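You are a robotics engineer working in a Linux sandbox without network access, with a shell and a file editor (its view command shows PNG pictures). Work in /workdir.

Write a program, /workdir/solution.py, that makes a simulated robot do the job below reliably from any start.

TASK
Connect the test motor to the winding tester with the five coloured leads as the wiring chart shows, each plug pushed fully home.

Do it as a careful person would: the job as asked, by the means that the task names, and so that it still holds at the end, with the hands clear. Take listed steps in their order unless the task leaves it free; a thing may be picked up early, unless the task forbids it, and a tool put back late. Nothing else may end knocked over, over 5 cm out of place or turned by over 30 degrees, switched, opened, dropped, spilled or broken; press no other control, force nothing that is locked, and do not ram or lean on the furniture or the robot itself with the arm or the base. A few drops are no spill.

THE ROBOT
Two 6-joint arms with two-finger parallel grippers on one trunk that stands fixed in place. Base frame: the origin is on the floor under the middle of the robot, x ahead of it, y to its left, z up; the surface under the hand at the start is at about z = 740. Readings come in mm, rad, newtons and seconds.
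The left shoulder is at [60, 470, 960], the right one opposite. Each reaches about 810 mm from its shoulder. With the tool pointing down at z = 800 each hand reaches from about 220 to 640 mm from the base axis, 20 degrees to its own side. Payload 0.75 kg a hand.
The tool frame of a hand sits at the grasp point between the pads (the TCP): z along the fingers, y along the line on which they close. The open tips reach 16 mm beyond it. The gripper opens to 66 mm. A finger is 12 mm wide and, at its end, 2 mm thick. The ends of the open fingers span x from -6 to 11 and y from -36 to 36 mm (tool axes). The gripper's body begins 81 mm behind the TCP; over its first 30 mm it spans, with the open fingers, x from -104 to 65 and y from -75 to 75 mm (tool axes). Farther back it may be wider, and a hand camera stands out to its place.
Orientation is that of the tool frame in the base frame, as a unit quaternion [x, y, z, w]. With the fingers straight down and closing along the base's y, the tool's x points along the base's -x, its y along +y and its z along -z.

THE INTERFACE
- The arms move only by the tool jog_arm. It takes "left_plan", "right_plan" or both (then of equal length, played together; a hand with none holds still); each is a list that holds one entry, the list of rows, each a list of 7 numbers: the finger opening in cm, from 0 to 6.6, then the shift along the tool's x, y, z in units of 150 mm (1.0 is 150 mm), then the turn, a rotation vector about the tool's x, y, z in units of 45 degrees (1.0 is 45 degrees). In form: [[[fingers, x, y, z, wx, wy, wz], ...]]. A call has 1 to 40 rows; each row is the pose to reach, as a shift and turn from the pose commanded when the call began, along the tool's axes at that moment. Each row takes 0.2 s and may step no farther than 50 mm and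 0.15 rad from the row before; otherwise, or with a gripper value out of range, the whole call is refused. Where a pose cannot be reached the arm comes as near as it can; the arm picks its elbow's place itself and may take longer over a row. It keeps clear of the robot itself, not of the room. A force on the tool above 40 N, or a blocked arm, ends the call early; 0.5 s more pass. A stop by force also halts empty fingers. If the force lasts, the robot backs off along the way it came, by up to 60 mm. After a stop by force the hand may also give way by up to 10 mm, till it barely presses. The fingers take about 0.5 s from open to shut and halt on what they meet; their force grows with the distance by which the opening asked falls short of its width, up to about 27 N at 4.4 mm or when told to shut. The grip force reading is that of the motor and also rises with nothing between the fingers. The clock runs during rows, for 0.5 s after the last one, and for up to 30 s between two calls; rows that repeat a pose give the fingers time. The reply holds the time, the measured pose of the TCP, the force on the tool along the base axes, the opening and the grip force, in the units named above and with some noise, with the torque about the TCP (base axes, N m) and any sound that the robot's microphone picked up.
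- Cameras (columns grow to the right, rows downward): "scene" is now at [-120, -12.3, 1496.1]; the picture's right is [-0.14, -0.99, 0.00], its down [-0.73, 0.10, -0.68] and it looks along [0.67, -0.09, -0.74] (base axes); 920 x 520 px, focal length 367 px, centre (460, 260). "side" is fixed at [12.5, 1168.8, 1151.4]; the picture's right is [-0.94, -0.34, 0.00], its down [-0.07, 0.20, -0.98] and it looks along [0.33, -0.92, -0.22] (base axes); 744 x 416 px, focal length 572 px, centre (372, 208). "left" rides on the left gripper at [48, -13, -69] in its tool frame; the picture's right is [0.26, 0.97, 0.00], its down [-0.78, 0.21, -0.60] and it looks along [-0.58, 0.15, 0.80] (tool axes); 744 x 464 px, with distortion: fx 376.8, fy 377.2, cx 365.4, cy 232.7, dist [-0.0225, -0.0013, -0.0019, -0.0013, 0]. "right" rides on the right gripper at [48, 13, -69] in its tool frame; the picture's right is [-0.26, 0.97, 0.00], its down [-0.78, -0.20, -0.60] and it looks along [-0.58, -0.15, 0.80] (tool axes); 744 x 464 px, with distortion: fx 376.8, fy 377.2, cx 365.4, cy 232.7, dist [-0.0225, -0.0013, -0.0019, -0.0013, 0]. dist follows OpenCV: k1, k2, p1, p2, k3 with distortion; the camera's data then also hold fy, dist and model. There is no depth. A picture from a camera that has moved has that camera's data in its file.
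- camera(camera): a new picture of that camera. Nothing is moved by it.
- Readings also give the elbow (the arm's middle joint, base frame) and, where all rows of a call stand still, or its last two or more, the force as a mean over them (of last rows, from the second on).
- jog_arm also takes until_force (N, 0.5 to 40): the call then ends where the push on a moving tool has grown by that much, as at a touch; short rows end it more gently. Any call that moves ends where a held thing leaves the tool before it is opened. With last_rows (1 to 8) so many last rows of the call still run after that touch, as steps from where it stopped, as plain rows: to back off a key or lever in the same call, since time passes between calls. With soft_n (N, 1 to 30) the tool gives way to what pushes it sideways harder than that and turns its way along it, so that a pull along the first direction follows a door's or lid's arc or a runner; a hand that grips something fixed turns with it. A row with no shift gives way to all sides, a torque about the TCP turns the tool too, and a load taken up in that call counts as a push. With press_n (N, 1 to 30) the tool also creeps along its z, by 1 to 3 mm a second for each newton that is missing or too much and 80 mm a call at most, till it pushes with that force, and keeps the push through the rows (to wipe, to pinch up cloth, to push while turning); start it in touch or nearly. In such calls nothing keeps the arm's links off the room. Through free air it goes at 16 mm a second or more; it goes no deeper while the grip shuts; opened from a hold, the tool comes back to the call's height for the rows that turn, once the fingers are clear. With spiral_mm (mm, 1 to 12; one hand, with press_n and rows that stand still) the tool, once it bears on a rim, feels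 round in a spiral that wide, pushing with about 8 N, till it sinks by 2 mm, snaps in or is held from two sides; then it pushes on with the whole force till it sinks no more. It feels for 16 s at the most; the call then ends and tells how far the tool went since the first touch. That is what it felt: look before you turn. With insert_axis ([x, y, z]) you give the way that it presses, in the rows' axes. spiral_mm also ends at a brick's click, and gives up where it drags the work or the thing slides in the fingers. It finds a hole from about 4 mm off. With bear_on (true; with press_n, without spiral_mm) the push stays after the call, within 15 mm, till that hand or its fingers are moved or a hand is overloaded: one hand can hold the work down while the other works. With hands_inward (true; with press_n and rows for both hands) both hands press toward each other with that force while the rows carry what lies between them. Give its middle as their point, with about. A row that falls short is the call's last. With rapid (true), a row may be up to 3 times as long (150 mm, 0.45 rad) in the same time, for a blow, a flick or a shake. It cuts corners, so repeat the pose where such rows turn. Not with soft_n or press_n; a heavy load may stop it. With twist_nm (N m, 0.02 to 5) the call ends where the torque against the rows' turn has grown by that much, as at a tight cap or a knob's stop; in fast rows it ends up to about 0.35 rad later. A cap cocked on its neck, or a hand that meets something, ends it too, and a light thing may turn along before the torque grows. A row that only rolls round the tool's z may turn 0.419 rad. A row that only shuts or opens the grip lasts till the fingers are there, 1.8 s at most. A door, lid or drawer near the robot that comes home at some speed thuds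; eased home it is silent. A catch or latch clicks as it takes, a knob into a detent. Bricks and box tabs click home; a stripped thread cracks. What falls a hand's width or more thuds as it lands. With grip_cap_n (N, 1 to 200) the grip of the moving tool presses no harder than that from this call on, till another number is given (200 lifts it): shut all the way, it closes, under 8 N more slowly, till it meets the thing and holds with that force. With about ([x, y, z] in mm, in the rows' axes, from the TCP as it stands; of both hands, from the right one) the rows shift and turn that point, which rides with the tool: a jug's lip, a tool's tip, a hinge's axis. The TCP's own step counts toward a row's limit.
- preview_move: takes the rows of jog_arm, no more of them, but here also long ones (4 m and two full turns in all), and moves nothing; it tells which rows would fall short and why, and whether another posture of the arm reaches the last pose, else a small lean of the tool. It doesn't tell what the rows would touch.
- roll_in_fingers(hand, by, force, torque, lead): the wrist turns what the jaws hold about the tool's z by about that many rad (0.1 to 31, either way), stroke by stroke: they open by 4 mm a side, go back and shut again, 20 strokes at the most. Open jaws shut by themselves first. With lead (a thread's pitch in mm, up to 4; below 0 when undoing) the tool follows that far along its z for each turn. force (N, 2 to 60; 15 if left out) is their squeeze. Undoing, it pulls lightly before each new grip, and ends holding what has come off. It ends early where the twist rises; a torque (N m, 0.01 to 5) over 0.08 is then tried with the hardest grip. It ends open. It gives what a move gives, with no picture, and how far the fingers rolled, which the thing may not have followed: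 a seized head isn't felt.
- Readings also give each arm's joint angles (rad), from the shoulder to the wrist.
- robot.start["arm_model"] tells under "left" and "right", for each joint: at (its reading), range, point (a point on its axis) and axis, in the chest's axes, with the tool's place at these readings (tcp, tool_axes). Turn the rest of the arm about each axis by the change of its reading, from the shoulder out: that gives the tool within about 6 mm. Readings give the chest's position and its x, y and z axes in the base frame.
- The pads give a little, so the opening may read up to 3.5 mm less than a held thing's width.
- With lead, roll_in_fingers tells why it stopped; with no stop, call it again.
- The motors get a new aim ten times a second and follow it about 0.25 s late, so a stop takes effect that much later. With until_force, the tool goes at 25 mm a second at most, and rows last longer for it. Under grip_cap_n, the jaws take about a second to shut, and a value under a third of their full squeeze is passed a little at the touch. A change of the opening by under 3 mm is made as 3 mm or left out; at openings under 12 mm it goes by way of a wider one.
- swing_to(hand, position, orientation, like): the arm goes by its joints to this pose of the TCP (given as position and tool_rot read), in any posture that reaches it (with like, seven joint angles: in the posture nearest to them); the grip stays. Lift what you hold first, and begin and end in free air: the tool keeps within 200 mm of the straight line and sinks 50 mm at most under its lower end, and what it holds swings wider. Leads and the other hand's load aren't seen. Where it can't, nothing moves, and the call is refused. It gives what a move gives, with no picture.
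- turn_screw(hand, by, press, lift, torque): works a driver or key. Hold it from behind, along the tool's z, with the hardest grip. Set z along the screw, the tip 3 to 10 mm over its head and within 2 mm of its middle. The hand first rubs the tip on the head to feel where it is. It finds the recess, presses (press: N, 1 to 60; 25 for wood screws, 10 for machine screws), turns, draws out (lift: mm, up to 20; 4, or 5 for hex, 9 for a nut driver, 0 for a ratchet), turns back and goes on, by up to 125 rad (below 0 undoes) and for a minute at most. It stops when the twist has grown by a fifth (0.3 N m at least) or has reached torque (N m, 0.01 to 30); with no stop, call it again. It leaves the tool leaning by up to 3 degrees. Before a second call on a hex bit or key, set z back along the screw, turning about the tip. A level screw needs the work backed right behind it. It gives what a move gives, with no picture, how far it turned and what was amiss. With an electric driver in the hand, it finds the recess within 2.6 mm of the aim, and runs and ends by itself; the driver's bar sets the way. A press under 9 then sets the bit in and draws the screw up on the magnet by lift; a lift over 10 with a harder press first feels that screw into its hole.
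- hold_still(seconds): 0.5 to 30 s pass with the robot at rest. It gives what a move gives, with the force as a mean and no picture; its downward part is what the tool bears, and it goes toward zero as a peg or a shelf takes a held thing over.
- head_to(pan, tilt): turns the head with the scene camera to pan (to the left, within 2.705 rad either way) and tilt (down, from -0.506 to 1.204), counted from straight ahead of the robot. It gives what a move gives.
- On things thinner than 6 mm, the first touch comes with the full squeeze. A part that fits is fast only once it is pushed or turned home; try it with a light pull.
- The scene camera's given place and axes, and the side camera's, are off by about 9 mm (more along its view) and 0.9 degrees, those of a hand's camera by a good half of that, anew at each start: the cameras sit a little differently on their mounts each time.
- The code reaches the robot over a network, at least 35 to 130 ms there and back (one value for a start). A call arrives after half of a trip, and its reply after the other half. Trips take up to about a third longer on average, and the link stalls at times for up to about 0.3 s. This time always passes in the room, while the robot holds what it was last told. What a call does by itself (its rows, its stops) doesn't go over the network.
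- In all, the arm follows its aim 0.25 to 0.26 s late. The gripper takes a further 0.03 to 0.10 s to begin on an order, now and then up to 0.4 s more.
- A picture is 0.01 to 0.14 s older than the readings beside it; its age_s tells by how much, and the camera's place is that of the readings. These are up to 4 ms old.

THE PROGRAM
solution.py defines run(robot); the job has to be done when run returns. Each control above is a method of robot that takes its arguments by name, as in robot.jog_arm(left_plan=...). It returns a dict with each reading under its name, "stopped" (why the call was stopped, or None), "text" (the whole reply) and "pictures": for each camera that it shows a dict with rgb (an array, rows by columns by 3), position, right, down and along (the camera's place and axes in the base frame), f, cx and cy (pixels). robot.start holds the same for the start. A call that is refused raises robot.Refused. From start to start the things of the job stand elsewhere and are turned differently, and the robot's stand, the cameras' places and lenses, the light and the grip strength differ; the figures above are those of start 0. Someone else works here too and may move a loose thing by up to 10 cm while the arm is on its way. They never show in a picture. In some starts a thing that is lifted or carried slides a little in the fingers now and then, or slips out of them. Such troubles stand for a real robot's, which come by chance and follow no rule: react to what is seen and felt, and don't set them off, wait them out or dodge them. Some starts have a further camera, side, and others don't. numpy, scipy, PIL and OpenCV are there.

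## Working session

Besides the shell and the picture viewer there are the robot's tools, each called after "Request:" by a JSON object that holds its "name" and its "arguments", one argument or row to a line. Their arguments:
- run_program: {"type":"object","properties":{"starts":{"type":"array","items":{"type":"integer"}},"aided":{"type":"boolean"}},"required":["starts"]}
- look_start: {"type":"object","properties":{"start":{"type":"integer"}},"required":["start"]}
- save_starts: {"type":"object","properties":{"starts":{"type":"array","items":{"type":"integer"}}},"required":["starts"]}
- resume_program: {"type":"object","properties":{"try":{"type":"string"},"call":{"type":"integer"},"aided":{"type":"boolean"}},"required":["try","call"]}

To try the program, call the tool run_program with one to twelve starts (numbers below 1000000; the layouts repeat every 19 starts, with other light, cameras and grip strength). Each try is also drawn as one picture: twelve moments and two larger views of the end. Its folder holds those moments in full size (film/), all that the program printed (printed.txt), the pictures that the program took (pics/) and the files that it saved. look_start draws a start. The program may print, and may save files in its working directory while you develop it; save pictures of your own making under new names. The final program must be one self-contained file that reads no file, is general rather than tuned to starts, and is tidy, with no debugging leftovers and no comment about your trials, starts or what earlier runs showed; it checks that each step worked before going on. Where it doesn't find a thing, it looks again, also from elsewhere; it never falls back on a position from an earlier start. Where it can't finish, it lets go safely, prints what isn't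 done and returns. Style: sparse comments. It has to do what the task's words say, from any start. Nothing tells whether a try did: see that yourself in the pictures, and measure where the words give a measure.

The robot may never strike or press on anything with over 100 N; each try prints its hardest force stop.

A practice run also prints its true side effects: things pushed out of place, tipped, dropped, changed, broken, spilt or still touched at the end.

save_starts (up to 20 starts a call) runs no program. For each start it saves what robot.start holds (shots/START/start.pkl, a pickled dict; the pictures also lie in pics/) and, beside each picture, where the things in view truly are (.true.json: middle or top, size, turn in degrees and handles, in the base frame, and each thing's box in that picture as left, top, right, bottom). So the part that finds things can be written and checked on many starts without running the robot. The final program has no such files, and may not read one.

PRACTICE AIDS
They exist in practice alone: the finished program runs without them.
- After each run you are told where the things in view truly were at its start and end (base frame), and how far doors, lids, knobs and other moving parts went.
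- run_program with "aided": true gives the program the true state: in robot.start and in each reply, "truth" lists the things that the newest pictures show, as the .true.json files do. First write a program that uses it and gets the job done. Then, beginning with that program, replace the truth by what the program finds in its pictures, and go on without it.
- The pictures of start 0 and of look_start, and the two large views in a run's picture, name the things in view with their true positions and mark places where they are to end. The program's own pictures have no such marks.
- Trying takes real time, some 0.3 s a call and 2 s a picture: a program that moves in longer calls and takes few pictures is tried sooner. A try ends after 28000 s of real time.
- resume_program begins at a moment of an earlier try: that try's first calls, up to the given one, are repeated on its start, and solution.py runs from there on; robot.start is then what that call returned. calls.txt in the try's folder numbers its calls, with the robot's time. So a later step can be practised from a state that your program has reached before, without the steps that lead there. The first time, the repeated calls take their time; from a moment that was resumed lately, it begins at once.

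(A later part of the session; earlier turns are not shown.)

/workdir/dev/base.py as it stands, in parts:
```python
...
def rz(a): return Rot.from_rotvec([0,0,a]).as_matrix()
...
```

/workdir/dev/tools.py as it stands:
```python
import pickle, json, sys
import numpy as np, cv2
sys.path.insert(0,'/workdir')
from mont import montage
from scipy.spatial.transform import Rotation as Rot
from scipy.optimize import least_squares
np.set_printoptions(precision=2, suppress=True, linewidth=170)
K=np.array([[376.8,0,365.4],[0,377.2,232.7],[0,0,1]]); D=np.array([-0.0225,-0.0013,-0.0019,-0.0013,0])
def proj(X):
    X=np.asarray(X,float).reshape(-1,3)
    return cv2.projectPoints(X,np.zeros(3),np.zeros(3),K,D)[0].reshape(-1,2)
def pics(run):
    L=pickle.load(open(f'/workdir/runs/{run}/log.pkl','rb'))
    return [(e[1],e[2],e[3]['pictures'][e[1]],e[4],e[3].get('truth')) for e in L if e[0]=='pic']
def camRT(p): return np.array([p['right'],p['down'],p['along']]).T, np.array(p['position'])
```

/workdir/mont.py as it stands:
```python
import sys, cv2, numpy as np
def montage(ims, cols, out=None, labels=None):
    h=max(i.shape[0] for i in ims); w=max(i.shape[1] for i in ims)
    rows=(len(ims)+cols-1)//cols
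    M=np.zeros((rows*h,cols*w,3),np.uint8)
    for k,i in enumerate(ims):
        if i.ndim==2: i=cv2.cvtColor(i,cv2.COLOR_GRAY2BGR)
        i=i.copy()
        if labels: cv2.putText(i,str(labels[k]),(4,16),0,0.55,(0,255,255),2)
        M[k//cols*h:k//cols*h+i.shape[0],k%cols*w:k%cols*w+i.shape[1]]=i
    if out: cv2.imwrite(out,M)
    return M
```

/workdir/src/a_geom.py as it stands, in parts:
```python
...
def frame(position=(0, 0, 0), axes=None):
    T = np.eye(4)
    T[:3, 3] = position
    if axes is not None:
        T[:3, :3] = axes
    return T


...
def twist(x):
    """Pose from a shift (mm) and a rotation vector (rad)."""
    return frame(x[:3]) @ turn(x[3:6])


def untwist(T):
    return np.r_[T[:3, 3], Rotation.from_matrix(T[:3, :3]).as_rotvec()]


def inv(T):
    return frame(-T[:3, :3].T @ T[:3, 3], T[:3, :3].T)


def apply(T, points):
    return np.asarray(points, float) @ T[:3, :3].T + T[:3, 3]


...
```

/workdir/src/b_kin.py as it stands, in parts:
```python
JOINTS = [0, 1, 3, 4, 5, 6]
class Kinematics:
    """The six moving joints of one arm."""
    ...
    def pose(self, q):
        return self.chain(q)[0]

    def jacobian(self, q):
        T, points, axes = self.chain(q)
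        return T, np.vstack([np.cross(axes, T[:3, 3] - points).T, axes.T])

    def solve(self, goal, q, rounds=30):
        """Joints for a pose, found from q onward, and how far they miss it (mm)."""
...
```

Request:
{"name": "run_program", "arguments": {
  "starts": [0,4,9],
  "aided": true
}}

```text
start 0: the program ran to its end; ended at 83 s after 143 calls; force stops 0; side effects: none; picture: runs/005_start0/film.png
truly, at the start (base frame, mm): red test lead middle [371.0, -21.0, 743.0]; red plug middle [370.0, 300.0, 747.0], turned 0.0 degrees; red plug middle [373.0, -341.0, 747.0], turned 0.0 degrees; yellow test lead middle [284.0, -42.0, 743.0]; yellow plug middle [303.0, 278.0, 747.0], turned -4.0 degrees; yellow plug middle [264.0, -362.0, 747.0], turned -4.0 degrees; blue test lead middle [429.0, -3.0, 743.0]; blue plug middle [443.0, 317.0, 747.0], turned -2.0 degrees; blue plug middle [416.0, -323.0, 747.0], turned -2.0 degrees; black test lead middle [489.0, -63.0, 743.0]; black plug middle [477.0, 257.0, 747.0], turned 2.0 degrees; black plug middle [500.0, -384.0, 747.0], turned 2.0 degrees; green test lead middle [329.0, 46.0, 743.0]; green plug middle [329.0, 367.0, 747.0], turned 0.0 degrees; green plug middle [328.0, -274.0, 747.0], turned 0.0 degrees; test motor middle [636.0, -187.0, 810.0], turned -95.0 degrees
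truly, at the end (base frame, mm): red test lead middle [371.0, -21.0, 743.0]; red plug middle [370.0, 300.0, 747.0], turned 0.0 degrees; red plug middle [373.0, -341.0, 747.0], turned 0.0 degrees; yellow test lead middle [284.0, -42.0, 743.0]; yellow plug middle [303.0, 278.0, 747.0], turned -4.0 degrees; yellow plug middle [264.0, -362.0, 747.0], turned -4.0 degrees; blue test lead middle [429.0, -3.0, 743.0]; blue plug middle [443.0, 317.0, 747.0], turned -2.0 degrees; blue plug middle [416.0, -323.0, 747.0], turned -2.0 degrees; black test lead middle [489.0, -63.0, 743.0]; black plug middle [477.0, 257.0, 747.0], turned 2.0 degrees; black plug middle [500.0, -384.0, 747.0], turned 2.0 degrees; green test lead middle [329.0, 46.0, 743.0]; green plug middle [329.0, 367.0, 747.0], turned 0.0 degrees; green plug middle [328.0, -274.0, 747.0], turned 0.0 degrees; winding tester middle [626.0, 151.0, 802.0], turned -84.0 degrees
left go [420 170 860] err [-0.4 -6.4  7.3] [-0.77 -0.13 -0.21] F [0.5, -0.4, 1.3] q [0.864, 0.354, 0.0, 1.864, -0.651, 0.661, 1.333] t 1.8
right go [ 420 -170  860] err [ 5.4 -0.5  7. ] [ 0.59 -0.13 -0.43] F [0.8, -0.5, 1.5] q [0.845, 0.354, 0.0, 1.864, -0.653, 0.658, 1.325] t 3.5
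left go [430 170 820] err [-1.1  2.3 -0.7] [0.19 0.2  0.17] F [0.4, 0.4, 0.8] q [0.836, 0.463, 0.0, 1.88, -0.756, 0.569, 1.436] t 4.5
right go [ 430 -170  820] err [-2.7  0.8 -0.7] [ 0.03 -0.13 -0.11] F [0.2, -0.6, 1.6] q [0.845, 0.464, 0.0, 1.88, -0.768, 0.571, 1.456] t 5.4

start 4: the program ran to its end; ended at 94 s after 143 calls; force stops 0; side effects: none; picture: runs/005_start4/film.png
truly, at the start (base frame, mm): red test lead middle [382.0, 65.0, 743.0]; red plug middle [356.0, 384.0, 747.0], turned 5.0 degrees; red plug middle [409.0, -255.0, 747.0], turned 5.0 degrees; yellow test lead middle [281.0, -55.0, 743.0]; yellow plug middle [282.0, 266.0, 747.0], turned 0.0 degrees; yellow plug middle [279.0, -375.0, 747.0], turned 0.0 degrees; blue test lead middle [419.0, -41.0, 743.0]; blue plug middle [408.0, 279.0, 747.0], turned 2.0 degrees; blue plug middle [429.0, -361.0, 747.0], turned 2.0 degrees; black test lead middle [482.0, -9.0, 743.0]; black plug middle [460.0, 310.0, 747.0], turned 4.0 degrees; black plug middle [503.0, -329.0, 747.0], turned 4.0 degrees; green test lead middle [360.0, -44.0, 743.0]; green plug middle [345.0, 276.0, 747.0], turned 3.0 degrees; green plug middle [376.0, -364.0, 747.0], turned 3.0 degrees; test motor middle [599.0, -152.0, 810.0], turned -85.0 degrees
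truly, at the end (base frame, mm): red test lead middle [382.0, 65.0, 743.0]; red plug middle [356.0, 384.0, 747.0], turned 5.0 degrees; red plug middle [409.0, -255.0, 747.0], turned 5.0 degrees; yellow test lead middle [281.0, -55.0, 743.0]; yellow plug middle [282.0, 266.0, 747.0], turned 0.0 degrees; yellow plug middle [279.0, -375.0, 747.0], turned 0.0 degrees; blue test lead middle [419.0, -41.0, 743.0]; blue plug middle [408.0, 279.0, 747.0], turned 2.0 degrees; blue plug middle [429.0, -361.0, 747.0], turned 2.0 degrees; black test lead middle [482.0, -9.0, 743.0]; black plug middle [460.0, 310.0, 747.0], turned 4.0 degrees; black plug middle [503.0, -329.0, 747.0], turned 4.0 degrees; green test lead middle [360.0, -44.0, 743.0]; green plug middle [345.0, 276.0, 747.0], turned 3.0 degrees; green plug middle [376.0, -364.0, 747.0], turned 3.0 degrees; test motor middle [599.0, -152.0, 810.0], turned -85.0 degrees
left go [420 170 860] err [4.1 2.3 5.3] [-0.34 -0.27  0.38] F [0.3, -1.2, 1.0] q [0.846, 0.354, 0.0, 1.873, -0.665, 0.656, 1.339] t 1.6
right go [ 420 -170  860] err [ 1.8 -1.2  6.2] [ 0.29  0.09 -0.63] F [-0.4, 0.4, 0.8] q [0.852, 0.351, 0.0, 1.871, -0.653, 0.667, 1.332] t 3.3
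left go [430 170 820] err [-6.5  0.2 -3. ] [ 0.72  0.82 -0.04] F [-1.5, 2.7, 1.1] q [0.848, 0.466, 0.0, 1.88, -0.744, 0.581, 1.431] t 4.3
right go [ 430 -170  820] err [-5.2  2.5  1.5] [-0.15  0.09  0.55] F [0.2, -0.1, 1.0] q [0.85, 0.459, 0.0, 1.88, -0.756, 0.576, 1.438] t 5.4

start 9: the program ran to its end; ended at 87 s after 143 calls; force stops 0; side effects: none; picture: runs/005_start9/film.png
truly, at the start (base frame, mm): red test lead middle [380.0, 67.0, 743.0]; red plug middle [377.0, 387.0, 747.0], turned 0.0 degrees; red plug middle [401.0, -253.0, 749.0], turned 9.0 degrees; yellow test lead middle [279.0, -29.0, 743.0]; yellow plug middle [297.0, 291.0, 747.0], turned -3.0 degrees; yellow plug middle [261.0, -349.0, 747.0], turned -3.0 degrees; blue test lead middle [413.0, -66.0, 743.0]; blue plug middle [411.0, 254.0, 747.0], turned 0.0 degrees; blue plug middle [415.0, -387.0, 747.0], turned 0.0 degrees; black test lead middle [481.0, -48.0, 743.0]; black plug middle [473.0, 272.0, 747.0], turned 1.0 degrees; black plug middle [489.0, -369.0, 747.0], turned 1.0 degrees; green test lead middle [362.0, -62.0, 743.0]; green plug middle [355.0, 258.0, 747.0], turned 1.0 degrees; green plug middle [370.0, -383.0, 747.0], turned 2.0 degrees; test motor middle [631.0, -120.0, 810.0], turned -87.0 degrees
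truly, at the end (base frame, mm): red test lead middle [380.0, 67.0, 743.0]; red plug middle [377.0, 387.0, 747.0], turned 0.0 degrees; red plug middle [401.0, -253.0, 749.0], turned 9.0 degrees; yellow test lead middle [279.0, -29.0, 743.0]; yellow plug middle [297.0, 291.0, 747.0], turned -3.0 degrees; yellow plug middle [261.0, -349.0, 747.0], turned -3.0 degrees; blue test lead middle [413.0, -66.0, 743.0]; blue plug middle [411.0, 254.0, 747.0], turned 0.0 degrees; blue plug middle [415.0, -387.0, 747.0], turned 0.0 degrees; black test lead middle [481.0, -48.0, 743.0]; black plug middle [473.0, 272.0, 747.0], turned 1.0 degrees; black plug middle [489.0, -369.0, 747.0], turned 1.0 degrees; green test lead middle [362.0, -62.0, 743.0]; green plug middle [355.0, 258.0, 747.0], turned 1.0 degrees; green plug middle [370.0, -383.0, 747.0], turned 2.0 degrees; winding tester middle [621.0, 149.0, 802.0], turned -96.0 degrees
left go [420 170 860] err [-1.4 -3.4  5.8] [-0.72 -0.13  0.04] F [-0.6, 0.0, 0.6] q [0.862, 0.351, 0.0, 1.874, -0.658, 0.656, 1.34] t 1.8
right go [ 420 -170  860] err [0.7 5.  5.9] [ 0.72 -0.13 -0.04] F [0.1, 0.3, 0.8] q [0.86, 0.358, 0.0, 1.862, -0.653, 0.66, 1.337] t 3.6
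left go [430 170 820] err [0.5 2.1 0.3] [ 0.11 -0.02  0.03] F [-0.3, -0.6, 0.9] q [0.834, 0.463, 0.0, 1.876, -0.761, 0.569, 1.438] t 4.6
right go [ 430 -170  820] err [-0.8  1.   1.6] [ 0.19 -0.38  0.17] F [0.4, 0.1, 1.3] q [0.841, 0.461, 0.0, 1.878, -0.771, 0.567, 1.452] t 5.6
```

```bash
cd /workdir/dev; python3 -c "import matplotlib" ; cat >> tools.py <<'E'
def plot(series,w=330,h=240,title=''):
    """series: list of (x,y,style)"""
    im=np.full((h,w,3),255,np.uint8); cols=[(200,0,0),(0,0,220),(0,150,0),(0,0,0),(200,0,200),(0,160,200)]
    X=np.concatenate([np.asarray(s[0],float) for s in series]); Y=np.concatenate([np.asarray(s[1],float) for s in series])
    x0,x1,y0,y1=X.min(),X.max()+1e-9,Y.min(),Y.max()+1e-9
    f=lambda x,y:(int(40+(x-x0)/(x1-x0)*(w-50)),int(h-18-(y-y0)/(y1-y0)*(h-36)))
    if y0<0<y1: cv2.line(im,f(x0,0),f(x1,0),(200,200,200))
    for k,s in enumerate(series):
        p=[f(x,y) for x,y in zip(s[0],s[1])]
        if len(s)<3 or s[2]=='-':
            for a,b in zip(p,p[1:]): cv2.line(im,a,b,cols[k%6],1,cv2.LINE_AA)
        for a in p: cv2.circle(im,a,1,cols[k%6],-1)
    for t,o in((f'{y1:.3g}',(0,20)),(f'{y0:.3g}',(0,h-18)),(f'{x0:.3g}',(30,h-3)),(f'{x1:.3g}',(w-40,h-3)),(title,(60,11))): cv2.putText(im,t,o,0,0.38,(0,0,0))
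    return im
E
cat > k1.py <<'E'
from tools import *
exec(open('../src/a_geom.py').read()); exec(open('../src/b_kin.py').read())
ims=[]
for run,h in (('005_start0','left'),('005_start4','right')):
    L=pickle.load(open(f'../runs/{run}/log.pkl','rb')); st=L[-1][1]
    kin=Kinematics(st['arm_model'][h],frame([0,0,960]))
    Q=[e for e in L if e[0]=='q']
    qc=np.array([e[1][h] for e in Q]); qm=np.array([np.array(e[2][h+'_joint angles'])[JOINTS] for e in Q])
    T=[frame(e[2][h+'_position'],Rot.from_quat(e[2][h+'_tool_rot']).as_matrix()) for e in Q]
    d=np.array([untwist(inv(kin.pose(q))@t) for q,t in zip(qm,T)]); print(d.mean(0)*[1,1,1,57,57,57],d.std(0)*[1,1,1,57,57,57])
    tau=np.array([kin.jacobian(q)[1].T@np.r_[np.array(e[2][h+'_wrist_force'])/1000,e[2][h+'_wrist_torque']] for q,e in zip(qm,Q)])
    n=np.arange(len(Q))
    ims+=[plot([(n,(qc[:,j]-qc[0,j])*1000),(n,(qm[:,j]-qc[0,j])*1000)],title=f'{h} j{j+1} mrad',w=500,h=190) for j in range(6)]
    ims+=[plot([((qc[:,j]-qm[:,j])*1000,tau[:,j],'.')],title=f'tau vs lag j{j+1}',w=500,h=190) for j in range(6)]
    print([np.polyfit(qc[:,j]-qm[:,j],tau[:,j],1).round(2) for j in range(6)])
montage(ims[:18],3,'../view/a.png')
E
python3 k1.py
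```

```text
[ 0.01 -0.03  0.03  0.01 -0.01  0.  ] [0.32 0.35 0.29 0.06 0.06 0.06]
[array([-42.68,   0.19]), array([-24.97,  -0.22]), array([-72.34,  -0.22]), array([-0.77,  0.01]), array([61.08, -0.19]), array([-2.5 , -0.05])]
[ 0.02  0.13 -0.07 -0.   -0.   -0.  ] [0.36 0.28 0.27 0.06 0.06 0.07]
[array([-45.03,   0.31]), array([-21.3 ,  -0.26]), array([-79.19,   0.31]), array([-0.17,  0.02]), array([55.3 , -0.39]), array([-4.05, -0.01])]Traceback (most recent call last):
  File "<string>", line 1, in <module>
    import matplotlib
ModuleNotFoundError: No module named 'matplotlib'
```

View /workdir/view/a.png

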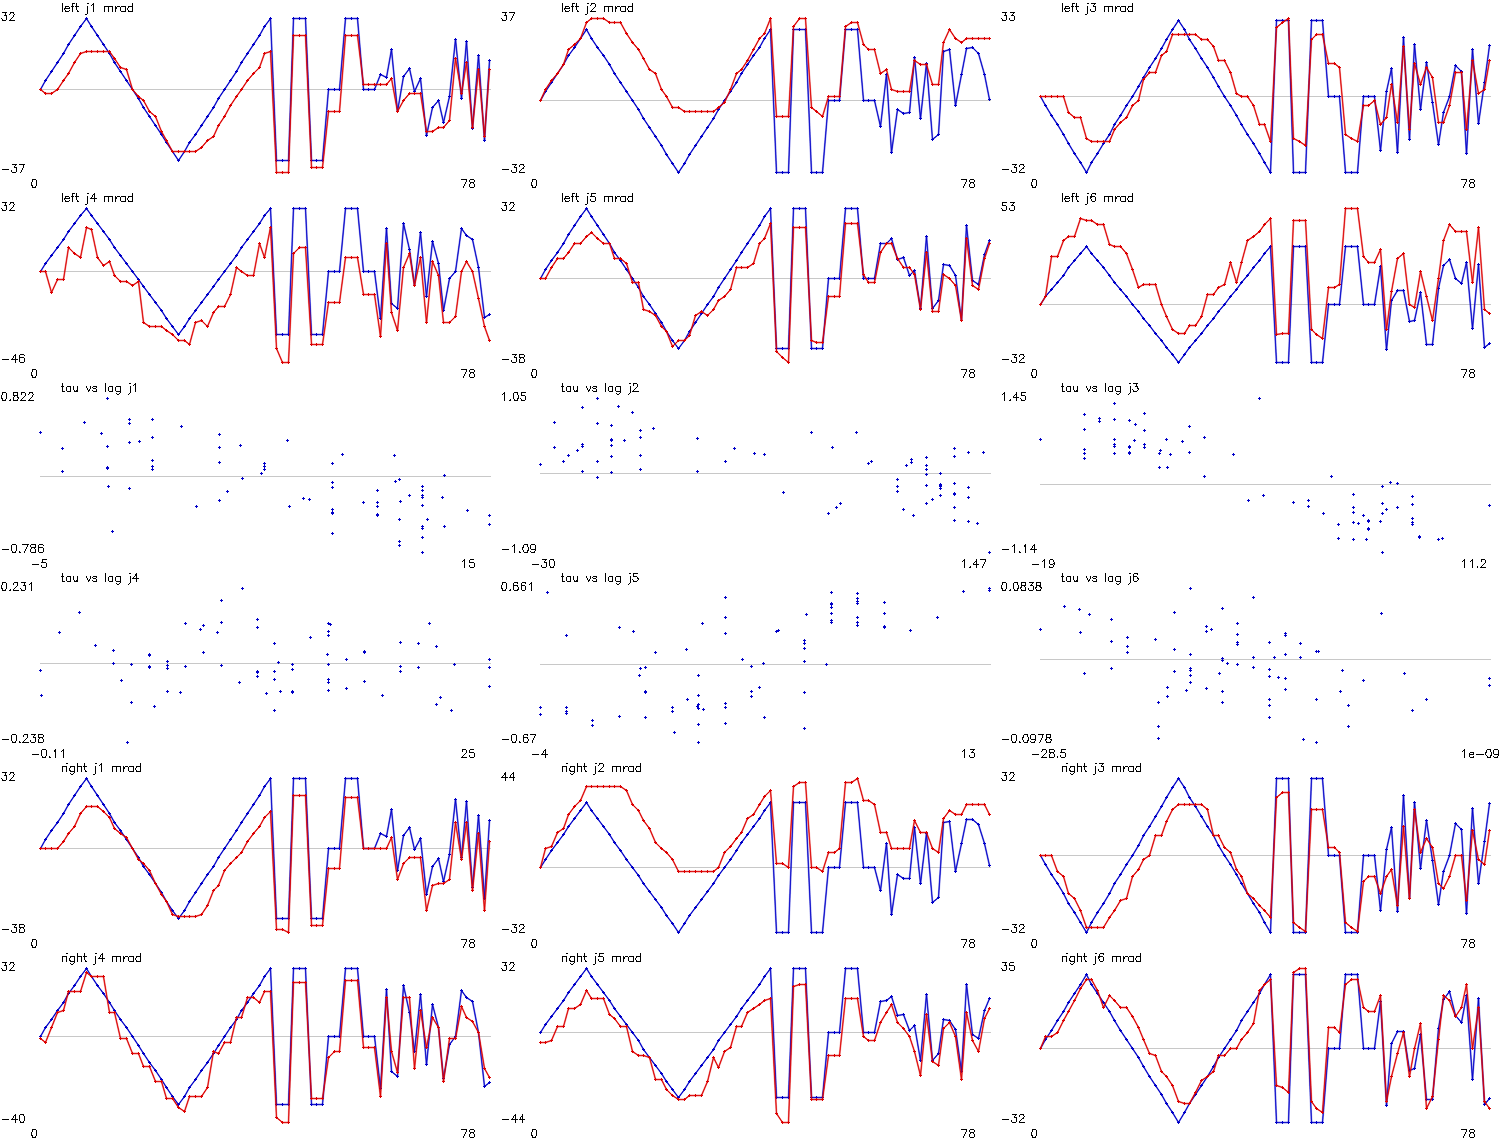

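```bash
cd /workdir/dev; cat > k2.py <<'E'
from tools import *
exec(open('../src/a_geom.py').read()); exec(open('../src/b_kin.py').read())
for run in ('005_start0','005_start4','005_start9'):
  for h in('left','right'):
    L=pickle.load(open(f'../runs/{run}/log.pkl','rb')); st=L[-1][1]
    kin=Kinematics(st['arm_model'][h],frame([0,0,960]))
    Q=[e for e in L if e[0]=='q']
    qc=np.array([e[1][h] for e in Q]); qm=np.array([np.array(e[2][h+'_joint angles'])[JOINTS] for e in Q])
    T=[frame(e[2][h+'_position'],Rot.from_quat(e[2][h+'_tool_rot']).as_matrix()) for e in Q]
    qp=np.array([kin.solve(t,q)[0] for t,q in zip(T,qm)])
    out=[];E=[]
    for j in range(6):
        def f(x): return (np.clip(qm[:-1,j],qc[1:,j]+(x[0]-x[1])/1e3,qc[1:,j]+(x[0]+x[1])/1e3)-qm[1:,j])*1e3
        r=least_squares(f,[np.mean(qm[:,j]-qc[:,j])*1e3,5]); out.append(f'{r.x[1]:.1f}/{np.std(r.fun):.1f}'); E.append(r.fun/1e3)
    E=np.array(E).T; J=kin.jacobian(qm[0])[1]
    print(run,h,out,'tcp err',(E@J.T)[:,:3].std(0), 'dt',np.diff([e[2]['clock'] for e in Q])[:40].mean().round(2))
    if run[-1]=='4' and h=='left':
        for k in range(8,26): print(((qc[k]-qc[0])*1e3).round(0),((qm[k]-qc[0])*1e3).round(0),((qp[k]-qc[0])*1e3).round(1),Q[k][2][h+'_position'])
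        print(qm[:,1]/(2*np.pi/4096)%1)
E
python3 k2.py
```

```text
005_start0 left ['6.3/1.9', '12.4/1.6', '8.8/2.2', '4.0/5.1', '3.7/2.8', '3.6/4.6'] tcp err [0.62 0.84 0.85] dt 0.82
005_start0 right ['5.0/1.8', '12.1/1.7', '7.6/3.2', '3.7/4.7', '2.8/3.7', '5.4/5.2'] tcp err [0.67 0.81 0.7 ] dt 0.82
005_start4 left ['5.2/2.0', '12.1/1.8', '9.5/2.6', '4.0/4.6', '2.8/3.3', '3.8/4.5'] tcp err [0.7  0.75 0.66] dt 0.95
[ 32.  32. -32.  32.  32.  32.] [ 26.  28. -30.  29.  34.  33.] [ 27.8  28.2 -29.7  26.2  34.2  36.6] [416.8, 160.4, 809.9]
[ 28.  28. -28.  28.  28.  28.] [ 26.  28. -31.  28.  32.  33.] [ 26.6  28.3 -29.5  26.9  29.   34.1] [417.2, 159.9, 809.8]
[ 24.  24. -24.  24.  24.  24.] [ 26.  28. -31.  28.  27.  24.] [ 26.1  27.8 -30.5  29.   26.   24.1] [417.5, 159.1, 810.2]
[ 20.  20. -20.  20.  20.  20.] [ 23.  28. -31.  29.  25.  21.] [ 22.3  27.8 -30.5  29.4  23.8  18.5] [418.7, 160.0, 810.2]
[ 16.  16. -16.  16.  16.  16.] [ 19.  28. -30.  14.  14.  21.] [ 19.3  29.2 -29.9  10.7  15.3  22.8] [421.4, 160.0, 810.5]
[ 12.  12. -12.  12.  12.  12.] [ 16.  28. -28.  14.  14.  21.] [ 15.8  28.  -29.   14.5  15.   20.4] [422.0, 161.3, 810.6]
[ 8.  8. -8.  8.  8.  8.] [ 12.  28. -26.  15.  11.   7.] [ 11.9  27.5 -26.2  16.6   8.7   4.5] [422.5, 162.2, 810.0]
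[ 4.  4. -4.  4.  4.  4.] [  9.  28. -24.   7.   9.   7.] [  9.2  26.3 -22.6   6.7   8.    6.4] [423.5, 164.1, 810.1]
[0. 0. 0. 0. 0. 0.] [  0.  21. -16.   3.  -5.   3.] [  0.9  20.  -15.6   4.4  -5.    1.3] [425.4, 165.9, 811.4]
[-4. -4.  4. -4. -4. -4.] [ -2.  19. -14.   1.  -5.  -4.] [ -1.   18.1 -14.4   1.7  -5.2  -4.5] [426.1, 166.7, 812.1]
[-8. -8.  8. -8. -8. -8.] [ -2.  14. -10.  -5.  -5.  -4.] [ -2.1  13.3 -11.2  -4.7  -4.2  -5.1] [426.7, 167.8, 813.8]
[-12. -12.  12. -12. -12. -12.] [-7. 12. -9. -9. -5. -4.] [-5.9 11.8 -8.8 -9.4 -4.5 -2.7] [427.8, 169.7, 814.1]
[-16. -16.  16. -16. -16. -16.] [-10.   3.   0. -14. -10.  -9.] [-10.3   3.5  -0.3 -11.8 -11.  -11.6] [428.1, 171.6, 815.8]
[-20. -20.  20. -20. -20. -20.] [-14.   1.   2. -14. -12. -14.] [-15.5   1.2   1.2 -10.4 -13.  -17.6] [429.4, 173.3, 816.4]
[-24. -24.  24. -24. -24. -24.] [-17.  -5.   9. -21. -15. -16.] [-17.1  -6.4   9.6 -18.6 -17.  -19.6] [429.3, 174.8, 818.1]
[-28. -28.  28. -28. -28. -28.] [-24. -12.  19. -26. -31. -18.] [-23.7 -11.4  18.4 -27.  -32.2 -18.5] [430.5, 176.3, 818.6]
[-32. -32.  32. -32. -32. -32.] [-28. -16.  19. -26. -33. -25.] [-27.9 -15.8  19.5 -26.2 -32.7 -26. ] [431.8, 177.6, 820.3]
[-28. -28.  28. -28. -28. -28.] [-28. -16.  21. -35. -33. -21.] [-28.  -15.7  20.1 -31.9 -32.2 -23.5] [432.2, 178.0, 820.4]
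[0.09 0.04 0.3  0.91 0.91 0.17 0.78 0.73 0.34 0.34 0.34 0.34 0.34 0.34 0.34 0.34 0.78 0.47 0.22 0.91 0.04 0.74 0.83 0.27 0.66 0.66 0.66 0.66 0.66 0.66 0.92 0.53 0.48
 0.78 0.3  0.3  0.91 0.47 0.78 0.73 0.34 0.22 0.92 0.27 0.99 0.3  0.3  0.22 0.92 0.92 0.04 0.35 0.35 0.6  0.6  0.91 0.73 0.43 0.78 0.91 0.91 0.09 0.09 0.09 0.09 0.78
 0.87 0.87 0.04 0.74 0.87 0.47 0.47 0.47 0.47 0.43 0.43 0.43 0.43]
005_start4 right ['5.2/1.8', '12.7/1.9', '7.6/2.2', '3.0/4.1', '3.4/3.0', '6.1/4.8'] tcp err [0.66 0.76 0.84] dt 0.95
005_start9 left ['5.7/1.8', '11.7/1.6', '7.2/2.7', '2.5/5.0', '2.0/3.2', '2.8/4.5'] tcp err [0.69 0.64 0.63] dt 0.88
005_start9 right ['5.7/2.0', '12.4/1.4', '7.4/2.9', '1.5/4.4', '1.8/2.9', '7.6/4.2'] tcp err [0.77 0.88 0.7 ] dt 0.88
```

```bash
cd /workdir/dev; cat > k3.py <<'E'
from tools import *
exec(open('../src/a_geom.py').read()); exec(open('../src/b_kin.py').read())
st=pickle.load(open('../shots/0/start.pkl','rb')); h='left'
kin=Kinematics(st['arm_model'][h],frame([0,0,960]))
L=pickle.load(open('../runs/003_start0/log.pkl','rb'))+pickle.load(open('../runs/004_start0/log.pkl','rb'))
for name,C in (('flat',frame([330,128,1020],np.diag([-1,1,-1.]))),):
  k=0
  for e in L:
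    if e[0]=='jog' and e[1]==h:
        r=np.array(e[2][-1]); C=C@twist(np.r_[r[1:4]*150,r[4:]*np.pi/4]); o=e[4]
        qm=np.array(o[h+'_joint angles'])[JOINTS]; qc=kin.solve(C,qm)[0]; J=kin.jacobian(qm)[1]
        tau=-J.T@np.r_[np.array(o[h+'_wrist_force'])/1000,o[h+'_wrist_torque']]*[1,1,1,1,1,1]
        tau=-(J[:3].T@o[h+'_wrist_force']/1000+J[3:].T@o[h+'_wrist_torque'])
        k+=1
        if k<16 or k%2: print(k,((qc-qm)*1e3).round(0),tau.round(1),o[h+'_wrist_force'])
E
python3 k3.py
```

```text
1 [ -8. -17.  23.   4. -32.  -9.] [ 0.   0.1  1.  -0.   0.6 -0. ] [2.2, -1.9, -0.4]
2 [ -9.  11. -10.   7. -12. -11.] [-0.4 -0.4 -0.9 -0.1 -0.4 -0. ] [-2.5, 0.2, -0.1]
3 [ -7.   2.  -6.   2. -13. -11.] [ 0.2 -0.3 -0.9  0.1 -0.5 -0.1] [-2.2, 1.3, 0.4]
4 [  2.  -5.  -7.  -4. -16.   6.] [ 0.   0.2 -0.6  0.  -0.5  0. ] [-2.0, 1.1, 1.5]
5 [ 3.  2. -9.  1. -6. 15.] [ 0.4 -0.  -0.8  0.1 -0.5  0. ] [-1.4, 2.3, 0.7]
6 [-12.   7.   6.  -3. -16.   6.] [-0.2  0.4  0.5  0.   0.1  0. ] [0.6, -1.1, 0.8]
7 [-12.   5.   5.  -3. -14.  -3.] [-0.1  0.5  0.5 -0.   0.1 -0.1] [0.5, -0.9, 1.0]
8 [ -9.   1.   9.  -4. -16.   3.] [-0.2  0.5  0.4  0.   0.  -0. ] [0.3, -0.9, 1.1]
9 [ -9.   0.   6.  -3. -14.   5.] [-0.   0.4  0.3  0.   0.  -0. ] [0.4, -0.5, 0.8]
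10 [ -7.   3.   4.  -4. -14.   8.] [ 0.   0.2 -0.1 -0.  -0.2  0. ] [-0.2, 0.1, 0.9]
11 [ -7.  10.   3.  -3. -17.  10.] [-0.7  2.1  0.2 -0.1 -0.7  0. ] [-2.7, -0.6, 6.7]
12 [ -7.  16.   2.  -4. -22.  11.] [-0.9  3.4  0.8  0.  -1.   0. ] [-2.8, -1.1, 10.4]
13 [ -9.  21.   1.  -1. -25.  11.] [-0.8  5.8  1.2  0.3 -1.7 -0.1] [-4.0, -0.3, 17.5]
14 [ -5.  20.   5.   7. -18.   9.] [-0.2  5.4  1.8  0.7 -1.2 -0. ] [-0.9, -0.1, 15.0]
15 [ -3. -20.   3.  -4.  -5.   6.] [-0.2  0.1  1.1  0.1  0.8 -0.1] [2.5, -2.0, -1.6]
17 [ -8. -23.   3.  -4. -14.  -8.] [-0.3 -0.4  0.8  0.   0.5 -0. ] [2.4, -2.6, -1.8]
19 [ -1.   3. -14. -21.  -6.  24.] [ 0.2 -0.6 -1.2 -0.1 -0.5  0. ] [-2.3, 1.8, -0.4]
21 [ -1.   4. -16. -27. -10.  32.] [-0.1 -0.1 -1.1 -0.1 -0.4  0. ] [-2.9, 1.5, 0.9]
23 [  6.  -0. -13. -15.  -4.  20.] [ 0.3  0.2 -0.7 -0.1 -0.5  0. ] [-2.1, 2.1, 1.4]
25 [  7.   2. -14. -17.  -3.  20.] [ 0.6  0.  -0.8 -0.1 -0.5 -0. ] [-1.7, 2.4, 1.0]
27 [  4.   3. -10. -16.  -5.  19.] [ 0.   0.  -0.4 -0.  -0.2  0. ] [-1.2, 0.8, 0.6]
29 [ -3.   2. -14. -18.  -4.  18.] [ 0.3  0.2 -0.9 -0.1 -0.5 -0. ] [-2.9, 2.4, 1.7]
31 [ -6.   2. -10. -23.  -6.  21.] [ 0.1 -0.2 -1.2 -0.2 -0.5 -0. ] [-3.1, 2.1, 0.7]
33 [-13.   3. -17. -24. -11.  16.] [-0.2  0.7 -2.1 -0.3 -1.1 -0. ] [-7.8, 4.2, 4.0]
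35 [-17.   3. -21. -29. -14.  19.] [-0.7 -0.4 -3.  -0.6 -1.2 -0.1] [-9.3, 3.9, 2.4]
37 [-21.   0. -26. -27. -16.  11.] [-1.  -0.5 -3.9 -0.8 -1.5 -0.1] [-12.3, 4.9, 3.3]
39 [-27.  -5. -28. -29. -17.  10.] [-1.  -1.5 -5.1 -1.  -1.9 -0.1] [-14.4, 6.1, 2.2]
41 [-29. -10. -30. -35. -21.  14.] [-1.3 -2.4 -5.8 -1.2 -2.1 -0.2] [-15.5, 6.0, 0.8]
43 [-33. -13. -32. -40. -23.  13.] [-1.7 -3.5 -6.8 -1.4 -2.2 -0.2] [-17.2, 6.1, -0.8]
45 [-36. -13. -38. -41. -23.  13.] [-1.9 -4.2 -7.5 -1.6 -2.4 -0.2] [-18.3, 6.4, -1.7]
47 [-34. -18. -31. -46. -27.  20.] [-2.4 -4.4 -6.9 -1.6 -2.1 -0.2] [-17.0, 4.4, -2.7]
49 [-30. -25. -16. -54. -30.  28.] [-2.7 -4.2 -5.3 -1.4 -1.3 -0.1] [-12.5, 1.1, -4.2]
51 [-24. -31.  -9. -45. -24.  26.] [-2.4 -2.8 -3.4 -1.  -0.6 -0.1] [-8.6, -0.5, -2.9]
53 [-20. -37.   0. -38. -17.  33.] [-1.9 -2.2 -1.3 -0.6  0.3 -0. ] [-2.6, -2.8, -4.2]
55 [-13. -34.   2. -31. -12.  31.] [-1.9 -2.  -0.2 -0.3  0.7  0.1] [0.6, -4.5, -4.9]
57 [ -7. -25.   3. -26.  -9.  32.] [-0.7 -0.7  0.8  0.1  0.7  0. ] [2.9, -3.2, -2.7]
59 [ -1. -26.   6. -25.  -9.  33.] [ 0.  -0.3  0.9  0.1  0.5 -0. ] [3.4, -2.1, -1.9]
61 [  6. -23.   6. -25. -10.  33.] [-0.1 -0.6  0.7  0.1  0.5  0. ] [3.1, -2.1, -2.5]
63 [  5. -22.   5. -26.  -9.  33.] [-0.2 -0.2  0.8  0.1  0.5 -0. ] [2.7, -2.1, -1.6]
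65 [  5. -21.   6. -29. -11.  34.] [-0.1 -0.1  1.2  0.1  0.7 -0. ] [3.7, -2.6, -1.8]
```

```bash
cd /workdir
cat > src/c_arm.py <<'E'
DEAD_BAND = np.array([5.5, 12.2, 8.0, 3.0, 2.8, 4.0]) / 1000
STIFFNESS = np.array([75.0, 270.0, 270.0, 60.0, 110.0, 30.0]) * 1000


class Arm:
    """Moves one arm to poses as it reads them, making up for its soft, sticky joints."""

    def __init__(self, robot, side, reading):
        self.robot, self.side = robot, side
        chest = frame(reading["chest position"], Rotation.from_matrix(np.array(reading["chest axes"]).T).as_matrix())
        self.kin = Kinematics(robot.start["arm_model"][side], chest)
        self.read(reading)
        self.opening = min(self.gap, 66.0)
        self.lag = np.zeros(6)

    def read(self, reply):
        get = lambda name: reply[f"{self.side}_{name}"]
        self.reply = reply
        self.pose = frame(get("position"), Rotation.from_quat(get("tool_rot")).as_matrix())
        joints = np.array(get("joint angles"), float)[JOINTS]
        T, J = self.kin.jacobian(joints)
        weight = np.array([1 / 0.12] * 3 + [1 / 0.001] * 3)
        miss = np.r_[self.pose[:3, 3] - T[:3, 3], Rotation.from_matrix(self.pose[:3, :3] @ T[:3, :3].T).as_rotvec()]
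        A = np.vstack([J * weight[:, None], np.eye(6) / 0.0008])
        self.q = joints + np.linalg.lstsq(A, np.r_[miss * weight, np.zeros(6)], rcond=None)[0]
        self.pose = self.kin.pose(self.q)
        self.force = np.array(reply.get(f"{self.side}_mean force", get("wrist_force")), float)
        self.gap = float(get("finger_gap"))

    def send(self, poses, free=True, **options):
        """Play commanded poses as rows. In free air the joints' lag is known to lie in the dead band."""
        before = self.q
        back = inv(self.kin.pose(self.q + self.lag))
        rows = []
        for T in poses:
            x = untwist(back @ T)
            rows.append([self.opening / 10, *(x[:3] / 150).tolist(), *(x[3:] / (np.pi / 4)).tolist()])
        self.read(self.robot.jog_arm(**{f"{self.side}_plan": [rows]}, **options))
        self.lag = self.kin.solve(poses[-1], self.q)[0] - self.q
        if free:
            moved = self.q - before
            slid = np.abs(moved) > 0.004
            self.lag[slid] += 0.5 * (DEAD_BAND * np.sign(moved) - self.lag)[slid]
            self.lag = np.clip(self.lag, -1.15 * DEAD_BAND, 1.15 * DEAD_BAND)
        return self.reply["stopped"] is None

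    def line(self, goal, step=30.0, spin=0.11):
        start = self.kin.pose(self.q + self.lag)
        x = untwist(inv(start) @ goal)
        count = int(np.ceil(max(1, np.linalg.norm(x[:3]) / step, np.linalg.norm(x[3:]) / spin)))
        return [start @ twist(x * (k + 1) / count) for k in range(count)]

    def lead(self, q, travel):
        """The command under which the joints come to rest at q after sliding that way."""
        lag = np.where(np.abs(travel) > 0.0008, DEAD_BAND * np.sign(travel), self.q + self.lag - q)
        return self.kin.pose(q + np.clip(lag, -DEAD_BAND, DEAD_BAND))

    def move(self, goal, step=30.0, hold=0):
        q = self.q
        path = self.line(goal, step)
        for T in path:
            last, q = q, self.kin.solve(T, q)[0]
        poses = self.line(self.lead(q, q - last), step)
        return self.send(poses + poses[-1:] * hold)

    def settle(self, goal, point=(0, 0, 0), within=0.6, tries=5):
        """Repeat a move till a point that rides with the tool is where the goal has it."""
        for _ in range(tries):
            if np.linalg.norm(apply(goal, point) - apply(self.pose, point)) < within:
                return True
            self.move(goal)
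        return False

    def grip(self, opening, rows=3):
        self.opening = opening
        return self.send([self.kin.pose(self.q + self.lag)] * rows, free=False)
E
cat > dev/e5.py <<'E'
def run(robot):
    robot.start['arm_model']=ARM_MODEL
    r0=robot.start if 'left_position' in robot.start else robot.hold_still(seconds=0.5)
    A=Arm(robot,'left',r0); A.opening=0; log=[]
    def plug(tag):
        o=robot.camera(camera='left'); log.append(('pic','left',tag,o,{a:c for a,c in A.reply.items() if a!='pictures'}))
        t=[t for t in o['truth'] if t['name']=='red plug' and t['centre'][1]>0][0]
        h=np.radians(t['yaw']+90); e=np.radians(t['tilt']-90); ax=np.array([np.cos(h)*np.cos(e),np.sin(h)*np.cos(e),np.sin(e)])
        tip=np.array(t['centre'])+32.5*ax
        print(tag,t['centre'],t['yaw'],t['tilt'],'tip',(tip-S)@B); return tip,ax
    B=rz(np.radians(6)); a=B[:,0]; S=np.array([533.1,221.7,780])
    def show(tag):
        print('  ',tag,(apply(A.pose,pt)-S)@B,'F',A.force@B,A.gap,'lag',(A.lag*1e3).round(0),[l for l in A.reply['text'].split('\n') if not l.startswith(('left','right','chest','head','clock'))])
    try:
        A.move(frame(A.pose[:3,3]+[-10,5,-8],rz(np.radians(5))@A.pose[:3,:3]))
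        pts=[]
        for k in range(5):
            tip,ax=plug('cal'); pts.append(apply(inv(A.pose),tip)); A.move(frame([2.3,-.7,-.4])@A.pose)
        pt=np.mean(pts,0); print(np.array(pts)); R=A.pose[:3,:3]
        def at(x,y,z): return frame(S+B@[x,y,z]-R@pt,R)
        A.move(at(-14,0,0)); show('pre')
        A.move(at(-7,0,0)); show('pre')
        for k in range(4): 
            A.move(at(-4+.5*k,0,0)); show('pre')
        plug('pre')
        F=0; x=-2
        for k in range(30):
            x=max(x,((apply(A.pose,pt)-S)@B)[0])
            F=min(F+1.5,max(0,-A.force@a-1)+3.5)
            q=A.kin.solve(at(x+1.5,0,0),A.q)[0]; T,J=A.kin.jacobian(q)
            way=np.linalg.solve(J,np.r_[a,0,0,0])
            tau=J.T@np.r_[a*F,np.cross(R@pt,a*F)]
            A.send([A.kin.pose(q+DEAD_BAND*np.tanh(way/np.abs(way).max()*8)+tau/STIFFNESS)]*3,free=False); show(f'push {F:.1f}')
            if k%3==2: plug('push')
            if F>30 or (F>7 and x<2): break
        plug('end')
    finally:
        pickle.dump(log,open('log.pkl','wb'))
E
python3 -c "
import pickle
print('ARM_MODEL=',pickle.load(open('shots/0/start.pkl','rb'))['arm_model'])" > dev/am.py
cat dev/base.py dev/am.py src/a_geom.py src/b_kin.py src/c_arm.py dev/e5.py > solution.py
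```

```text
(no output)
```

Request:
{"name": "resume_program", "arguments": {
  "try": "runs/003_start0",
  "call": 41,
  "aided": true
}}

```text
start 0: the program ran to its end; ended at 72 s after 47 calls; force stops 0; side effects: wt red lead a is still touched; picture: runs/006_start0/film.png
truly, at the start (base frame, mm): red test lead middle [371.0, -21.0, 743.0]; red plug middle [370.0, 300.0, 747.0], turned 0.0 degrees; red plug middle [373.0, -341.0, 747.0], turned 0.0 degrees; yellow test lead middle [284.0, -42.0, 743.0]; yellow plug middle [303.0, 278.0, 747.0], turned -4.0 degrees; yellow plug middle [264.0, -362.0, 747.0], turned -4.0 degrees; blue test lead middle [429.0, -3.0, 743.0]; blue plug middle [443.0, 317.0, 747.0], turned -2.0 degrees; blue plug middle [416.0, -323.0, 747.0], turned -2.0 degrees; black test lead middle [489.0, -63.0, 743.0]; black plug middle [477.0, 257.0, 747.0], turned 2.0 degrees; black plug middle [500.0, -384.0, 747.0], turned 2.0 degrees; green test lead middle [329.0, 46.0, 743.0]; green plug middle [329.0, 367.0, 747.0], turned 0.0 degrees; green plug middle [328.0, -274.0, 747.0], turned 0.0 degrees; test motor middle [636.0, -187.0, 810.0], turned -95.0 degrees
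truly, at the end (base frame, mm): red test lead middle [373.0, -11.0, 747.0]; red plug middle [507.0, 219.0, 778.0], turned -89.0 degrees; red plug middle [375.0, -324.0, 747.0], turned 6.0 degrees; yellow test lead middle [284.0, -42.0, 743.0]; yellow plug middle [303.0, 278.0, 747.0], turned -4.0 degrees; yellow plug middle [264.0, -362.0, 747.0], turned -4.0 degrees; blue test lead middle [429.0, -3.0, 743.0]; blue plug middle [443.0, 317.0, 747.0], turned -2.0 degrees; blue plug middle [416.0, -323.0, 747.0], turned -2.0 degrees; black test lead middle [489.0, -63.0, 743.0]; black plug middle [477.0, 257.0, 747.0], turned 2.0 degrees; black plug middle [500.0, -384.0, 747.0], turned 2.0 degrees; green test lead middle [321.0, 46.0, 743.0]; green plug middle [329.0, 366.0, 747.0], turned 0.0 degrees; green plug middle [328.0, -274.0, 747.0], turned 0.0 degrees; winding tester middle [626.0, 151.0, 802.0], turned -84.0 degrees
14.6 lag [-25.  12. -14. -11.  -4.   2.] []
push [502.0, 218.0, 779.0] -84.0 94 tip [ 1.1  -0.43  1.27]
   push 6.0 [5.5  0.25 0.76] F [-7.03  1.99  1.57] 14.4 lag [-27.   7.  -7.  -7.  -4.   1.] []
   push 7.5 [ 6.6   0.08 -0.54] F [-12.5    3.28   3.74] 14.4 lag [-36.   7. -13. -14.  -6.   2.] []
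   push 9.0 [ 6.57  0.27 -1.39] F [-14.19   3.36   3.78] 14.2 lag [-43.   6. -17. -20.  -6.   1.] []
push [507.0, 218.0, 778.0] -85.0 98 tip [ 5.84 -1.51  2.52]
   push 10.5 [ 6.79  0.43 -2.02] F [-15.86   3.83   2.48] 14.2 lag [-48.   4. -17. -25.  -8.   8.] []
   push 12.0 [ 6.85  0.44 -2.19] F [-16.9    2.81   1.77] 14.2 lag [-54.   3. -19. -27.  -8.   6.] []
   push 13.5 [ 8.12  0.5  -2.09] F [-16.8    2.08   1.35] 12.8 lag [-56.   2. -20. -33.  -3.  13.] []
push [507.0, 218.0, 778.0] -88.0 98 tip [ 5.76 -3.2   2.52]
   push 15.0 [ 8.18  0.66 -2.04] F [-18.72   2.72   1.06] 12.6 lag [-65.   2. -22. -36. -10.  13.] []
   push 16.5 [ 8.43  0.67 -2.03] F [-20.05   1.94   1.82] 12.6 lag [-71.   1. -23. -38.  -9.  10.] []
   push 18.0 [ 8.46  0.79 -2.08] F [-22.73   1.46   0.97] 12.6 lag [-77.   0. -23. -43. -14.  12.] []
push [507.0, 218.0, 778.0] -88.0 98 tip [ 5.76 -3.2   2.52]
   push 19.5 [ 8.57  0.74 -2.1 ] F [-23.99   1.45   1.51] 12.6 lag [-83.  -1. -25. -44. -14.   8.] []
   push 21.0 [ 8.8   0.48 -2.04] F [-26.7    2.71   2.15] 12.6 lag [-89.  -2. -26. -46. -14.  10.] []
   push 22.5 [ 8.81  0.54 -2.08] F [-27.1    1.99   1.91] 12.6 lag [-96.  -2. -27. -50. -17.  13.] []
push [507.0, 218.0, 778.0] -88.0 98 tip [ 5.76 -3.2   2.52]
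   push 24.0 [ 8.94  0.42 -2.11] F [-27.42   1.46   2.38] 12.6 lag [-101.   -4.  -28.  -52.  -16.    9.] []
   push 25.5 [ 9.01  0.42 -2.27] F [-29.48   2.12   2.3 ] 12.6 lag [-107.   -4.  -30.  -55.  -16.    9.] []
   push 27.0 [ 9.73  0.65 -2.06] F [-28.7   -0.2    0.73] 12.6 lag [-113.   -5.  -32.  -51.  -16.    4.] []
push [507.0, 218.0, 778.0] -88.0 98 tip [ 5.76 -3.2   2.52]
   push 28.5 [ 9.91  0.74 -2.05] F [-31.45   2.24   1.17] 12.8 lag [-120.   -5.  -36.  -51.  -16.    1.] []
   push 30.0 [10.23  0.83 -2.02] F [-31.67   1.43   0.31] 12.8 lag [-125.   -6.  -37.  -53.  -17.    3.] []
   push 31.5 [10.59  0.1  -1.99] F [-32.92   0.96   0.44] 12.6 lag [-132.   -7.  -36.  -60.  -19.   15.] ['stops so far: 1', 'stopped in row 3 (left hand): the arm was blocked; the commanded pose is now the measured one']
push [507.0, 219.0, 778.0] -89.0 98 tip [ 5.82 -2.76  2.52]
end [507.0, 219.0, 778.0] -89.0 98 tip [ 5.82 -2.76  2.52]
```

```bash
cd /workdir; cat $(ls -d runs/*|tail -1)/printed.txt | cut -c1-150 | head -45
```

```text
cal [483.0, 227.0, 777.0] -84.0 92 tip [-16.79  10.51  -1.87]
cal [484.0, 227.0, 774.0] -83.0 92 tip [-15.8   10.97  -4.87]
cal [486.0, 226.0, 773.0] -83.0 92 tip [-13.92   9.77  -5.87]
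cal [487.0, 225.0, 772.0] -83.0 92 tip [-13.03   8.67  -6.87]
cal [489.0, 225.0, 772.0] -83.0 92 tip [-11.04   8.46  -6.87]
[[-31.18   7.87  29.84]
 [-31.31   8.48  29.55]
 [-31.48   8.14  29.  ]
 [-30.89   7.47  28.79]
 [-31.18   7.89  28.74]]
   pre [-14.47  -0.73   0.23] F [-0.3   0.03 -2.1 ] 14.6 lag [  4. -13.  -6.  -1.  -1.   1.] []
   pre [-8.   -0.95 -0.08] F [-2.47  2.37  0.9 ] 14.6 lag [-6. 13. -9.  3.  1. -5.] []
   pre [-4.04 -0.47  0.41] F [-2.42  1.86  0.4 ] 14.6 lag [-6. 12. -6.  2. -1. -3.] []
   pre [-2.97 -0.83 -0.71] F [-0.37 -1.57  0.9 ] 14.6 lag [-4. 10.  9. -3.  0.  3.] []
   pre [-2.78  0.59 -0.95] F [0.75 0.42 0.7 ] 14.6 lag [ 6. 10.  6. -1.  3.  3.] []
   pre [-2.17  0.82  0.35] F [ 0.86  0.51 -1.7 ] 14.6 lag [  6. -13.  -7.   1.  -1.  -2.] []
pre [498.0, 218.0, 779.0] -83.0 92 tip [-2.82  0.56  0.13]
   push 1.5 [1.18 0.79 1.05] F [-3.83  1.45  1.75] 14.6 lag [-8. 12. -6. -3.  0. -1.] []
   push 3.0 [1.66 0.5  0.18] F [-8.52  2.81  4.06] 14.6 lag [-18.  13. -12.  -9.  -4.   3.] []
   push 4.5 [ 1.81  0.39 -0.18] F [-9.51  3.44  3.05] 14.6 lag [-25.  12. -14. -11.  -4.   2.] []
push [502.0, 218.0, 779.0] -84.0 94 tip [ 1.1  -0.43  1.27]
   push 6.0 [5.5  0.25 0.76] F [-7.03  1.99  1.57] 14.4 lag [-27.   7.  -7.  -7.  -4.   1.] []
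   push 7.5 [ 6.6   0.08 -0.54] F [-12.5    3.28   3.74] 14.4 lag [-36.   7. -13. -14.  -6.   2.] []
   push 9.0 [ 6.57  0.27 -1.39] F [-14.19   3.36   3.78] 14.2 lag [-43.   6. -17. -20.  -6.   1.] []
push [507.0, 218.0, 778.0] -85.0 98 tip [ 5.84 -1.51  2.52]
   push 10.5 [ 6.79  0.43 -2.02] F [-15.86   3.83   2.48] 14.2 lag [-48.   4. -17. -25.  -8.   8.] []
   push 12.0 [ 6.85  0.44 -2.19] F [-16.9    2.81   1.77] 14.2 lag [-54.   3. -19. -27.  -8.   6.] []
   push 13.5 [ 8.12  0.5  -2.09] F [-16.8    2.08   1.35] 12.8 lag [-56.   2. -20. -33.  -3.  13.] []
push [507.0, 218.0, 778.0] -88.0 98 tip [ 5.76 -3.2   2.52]
   push 15.0 [ 8.18  0.66 -2.04] F [-18.72   2.72   1.06] 12.6 lag [-65.   2. -22. -36. -10.  13.] []
   push 16.5 [ 8.43  0.67 -2.03] F [-20.05   1.94   1.82] 12.6 lag [-71.   1. -23. -38.  -9.  10.] []
   push 18.0 [ 8.46  0.79 -2.08] F [-22.73   1.46   0.97] 12.6 lag [-77.   0. -23. -43. -14.  12.] []
push [507.0, 218.0, 778.0] -88.0 98 tip [ 5.76 -3.2   2.52]
   push 19.5 [ 8.57  0.74 -2.1 ] F [-23.99   1.45   1.51] 12.6 lag [-83.  -1. -25. -44. -14.   8.] []
   push 21.0 [ 8.8   0.48 -2.04] F [-26.7    2.71   2.15] 12.6 lag [-89.  -2. -26. -46. -14.  10.] []
   push 22.5 [ 8.81  0.54 -2.08] F [-27.1    1.99   1.91] 12.6 lag [-96.  -2. -27. -50. -17.  13.] []
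push [507.0, 218.0, 778.0] -88.0 98 tip [ 5.76 -3.2   2.52]
   push 24.0 [ 8.94  0.42 -2.11] F [-27.42   1.46   2.38] 12.6 lag [-101.   -4.  -28.  -52.  -16.    9.] []
   push 25.5 [ 9.01  0.42 -2.27] F [-29.48   2.12   2.3 ] 12.6 lag [-107.   -4.  -30.  -55.  -16.    9.] []
   push 27.0 [ 9.73  0.65 -2.06] F [-28.7   -0.2    0.73] 12.6 lag [-113.   -5.  -32.  -51.  -16.    4.] []
push [507.0, 218.0, 778.0] -88.0 98 tip [ 5.76 -3.2   2.52]
   push 28.5 [ 9.91  0.74 -2.05] F [-31.45   2.24   1.17] 12.8 lag [-120.   -5.  -36.  -51.  -16.    1.] []
   push 30.0 [10.23  0.83 -2.02] F [-31.67   1.43   0.31] 12.8 lag [-125.   -6.  -37.  -53.  -17.    3.] []
   push 31.5 [10.59  0.1  -1.99] F [-32.92   0.96   0.44] 12.6 lag [-132.   -7.  -36.  -60.  -19.   15.] ['stops so far: 1', 'stopped in row 3 (left h
push [507.0, 219.0, 778.0] -89.0 98 tip [ 5.82 -2.76  2.52]
```

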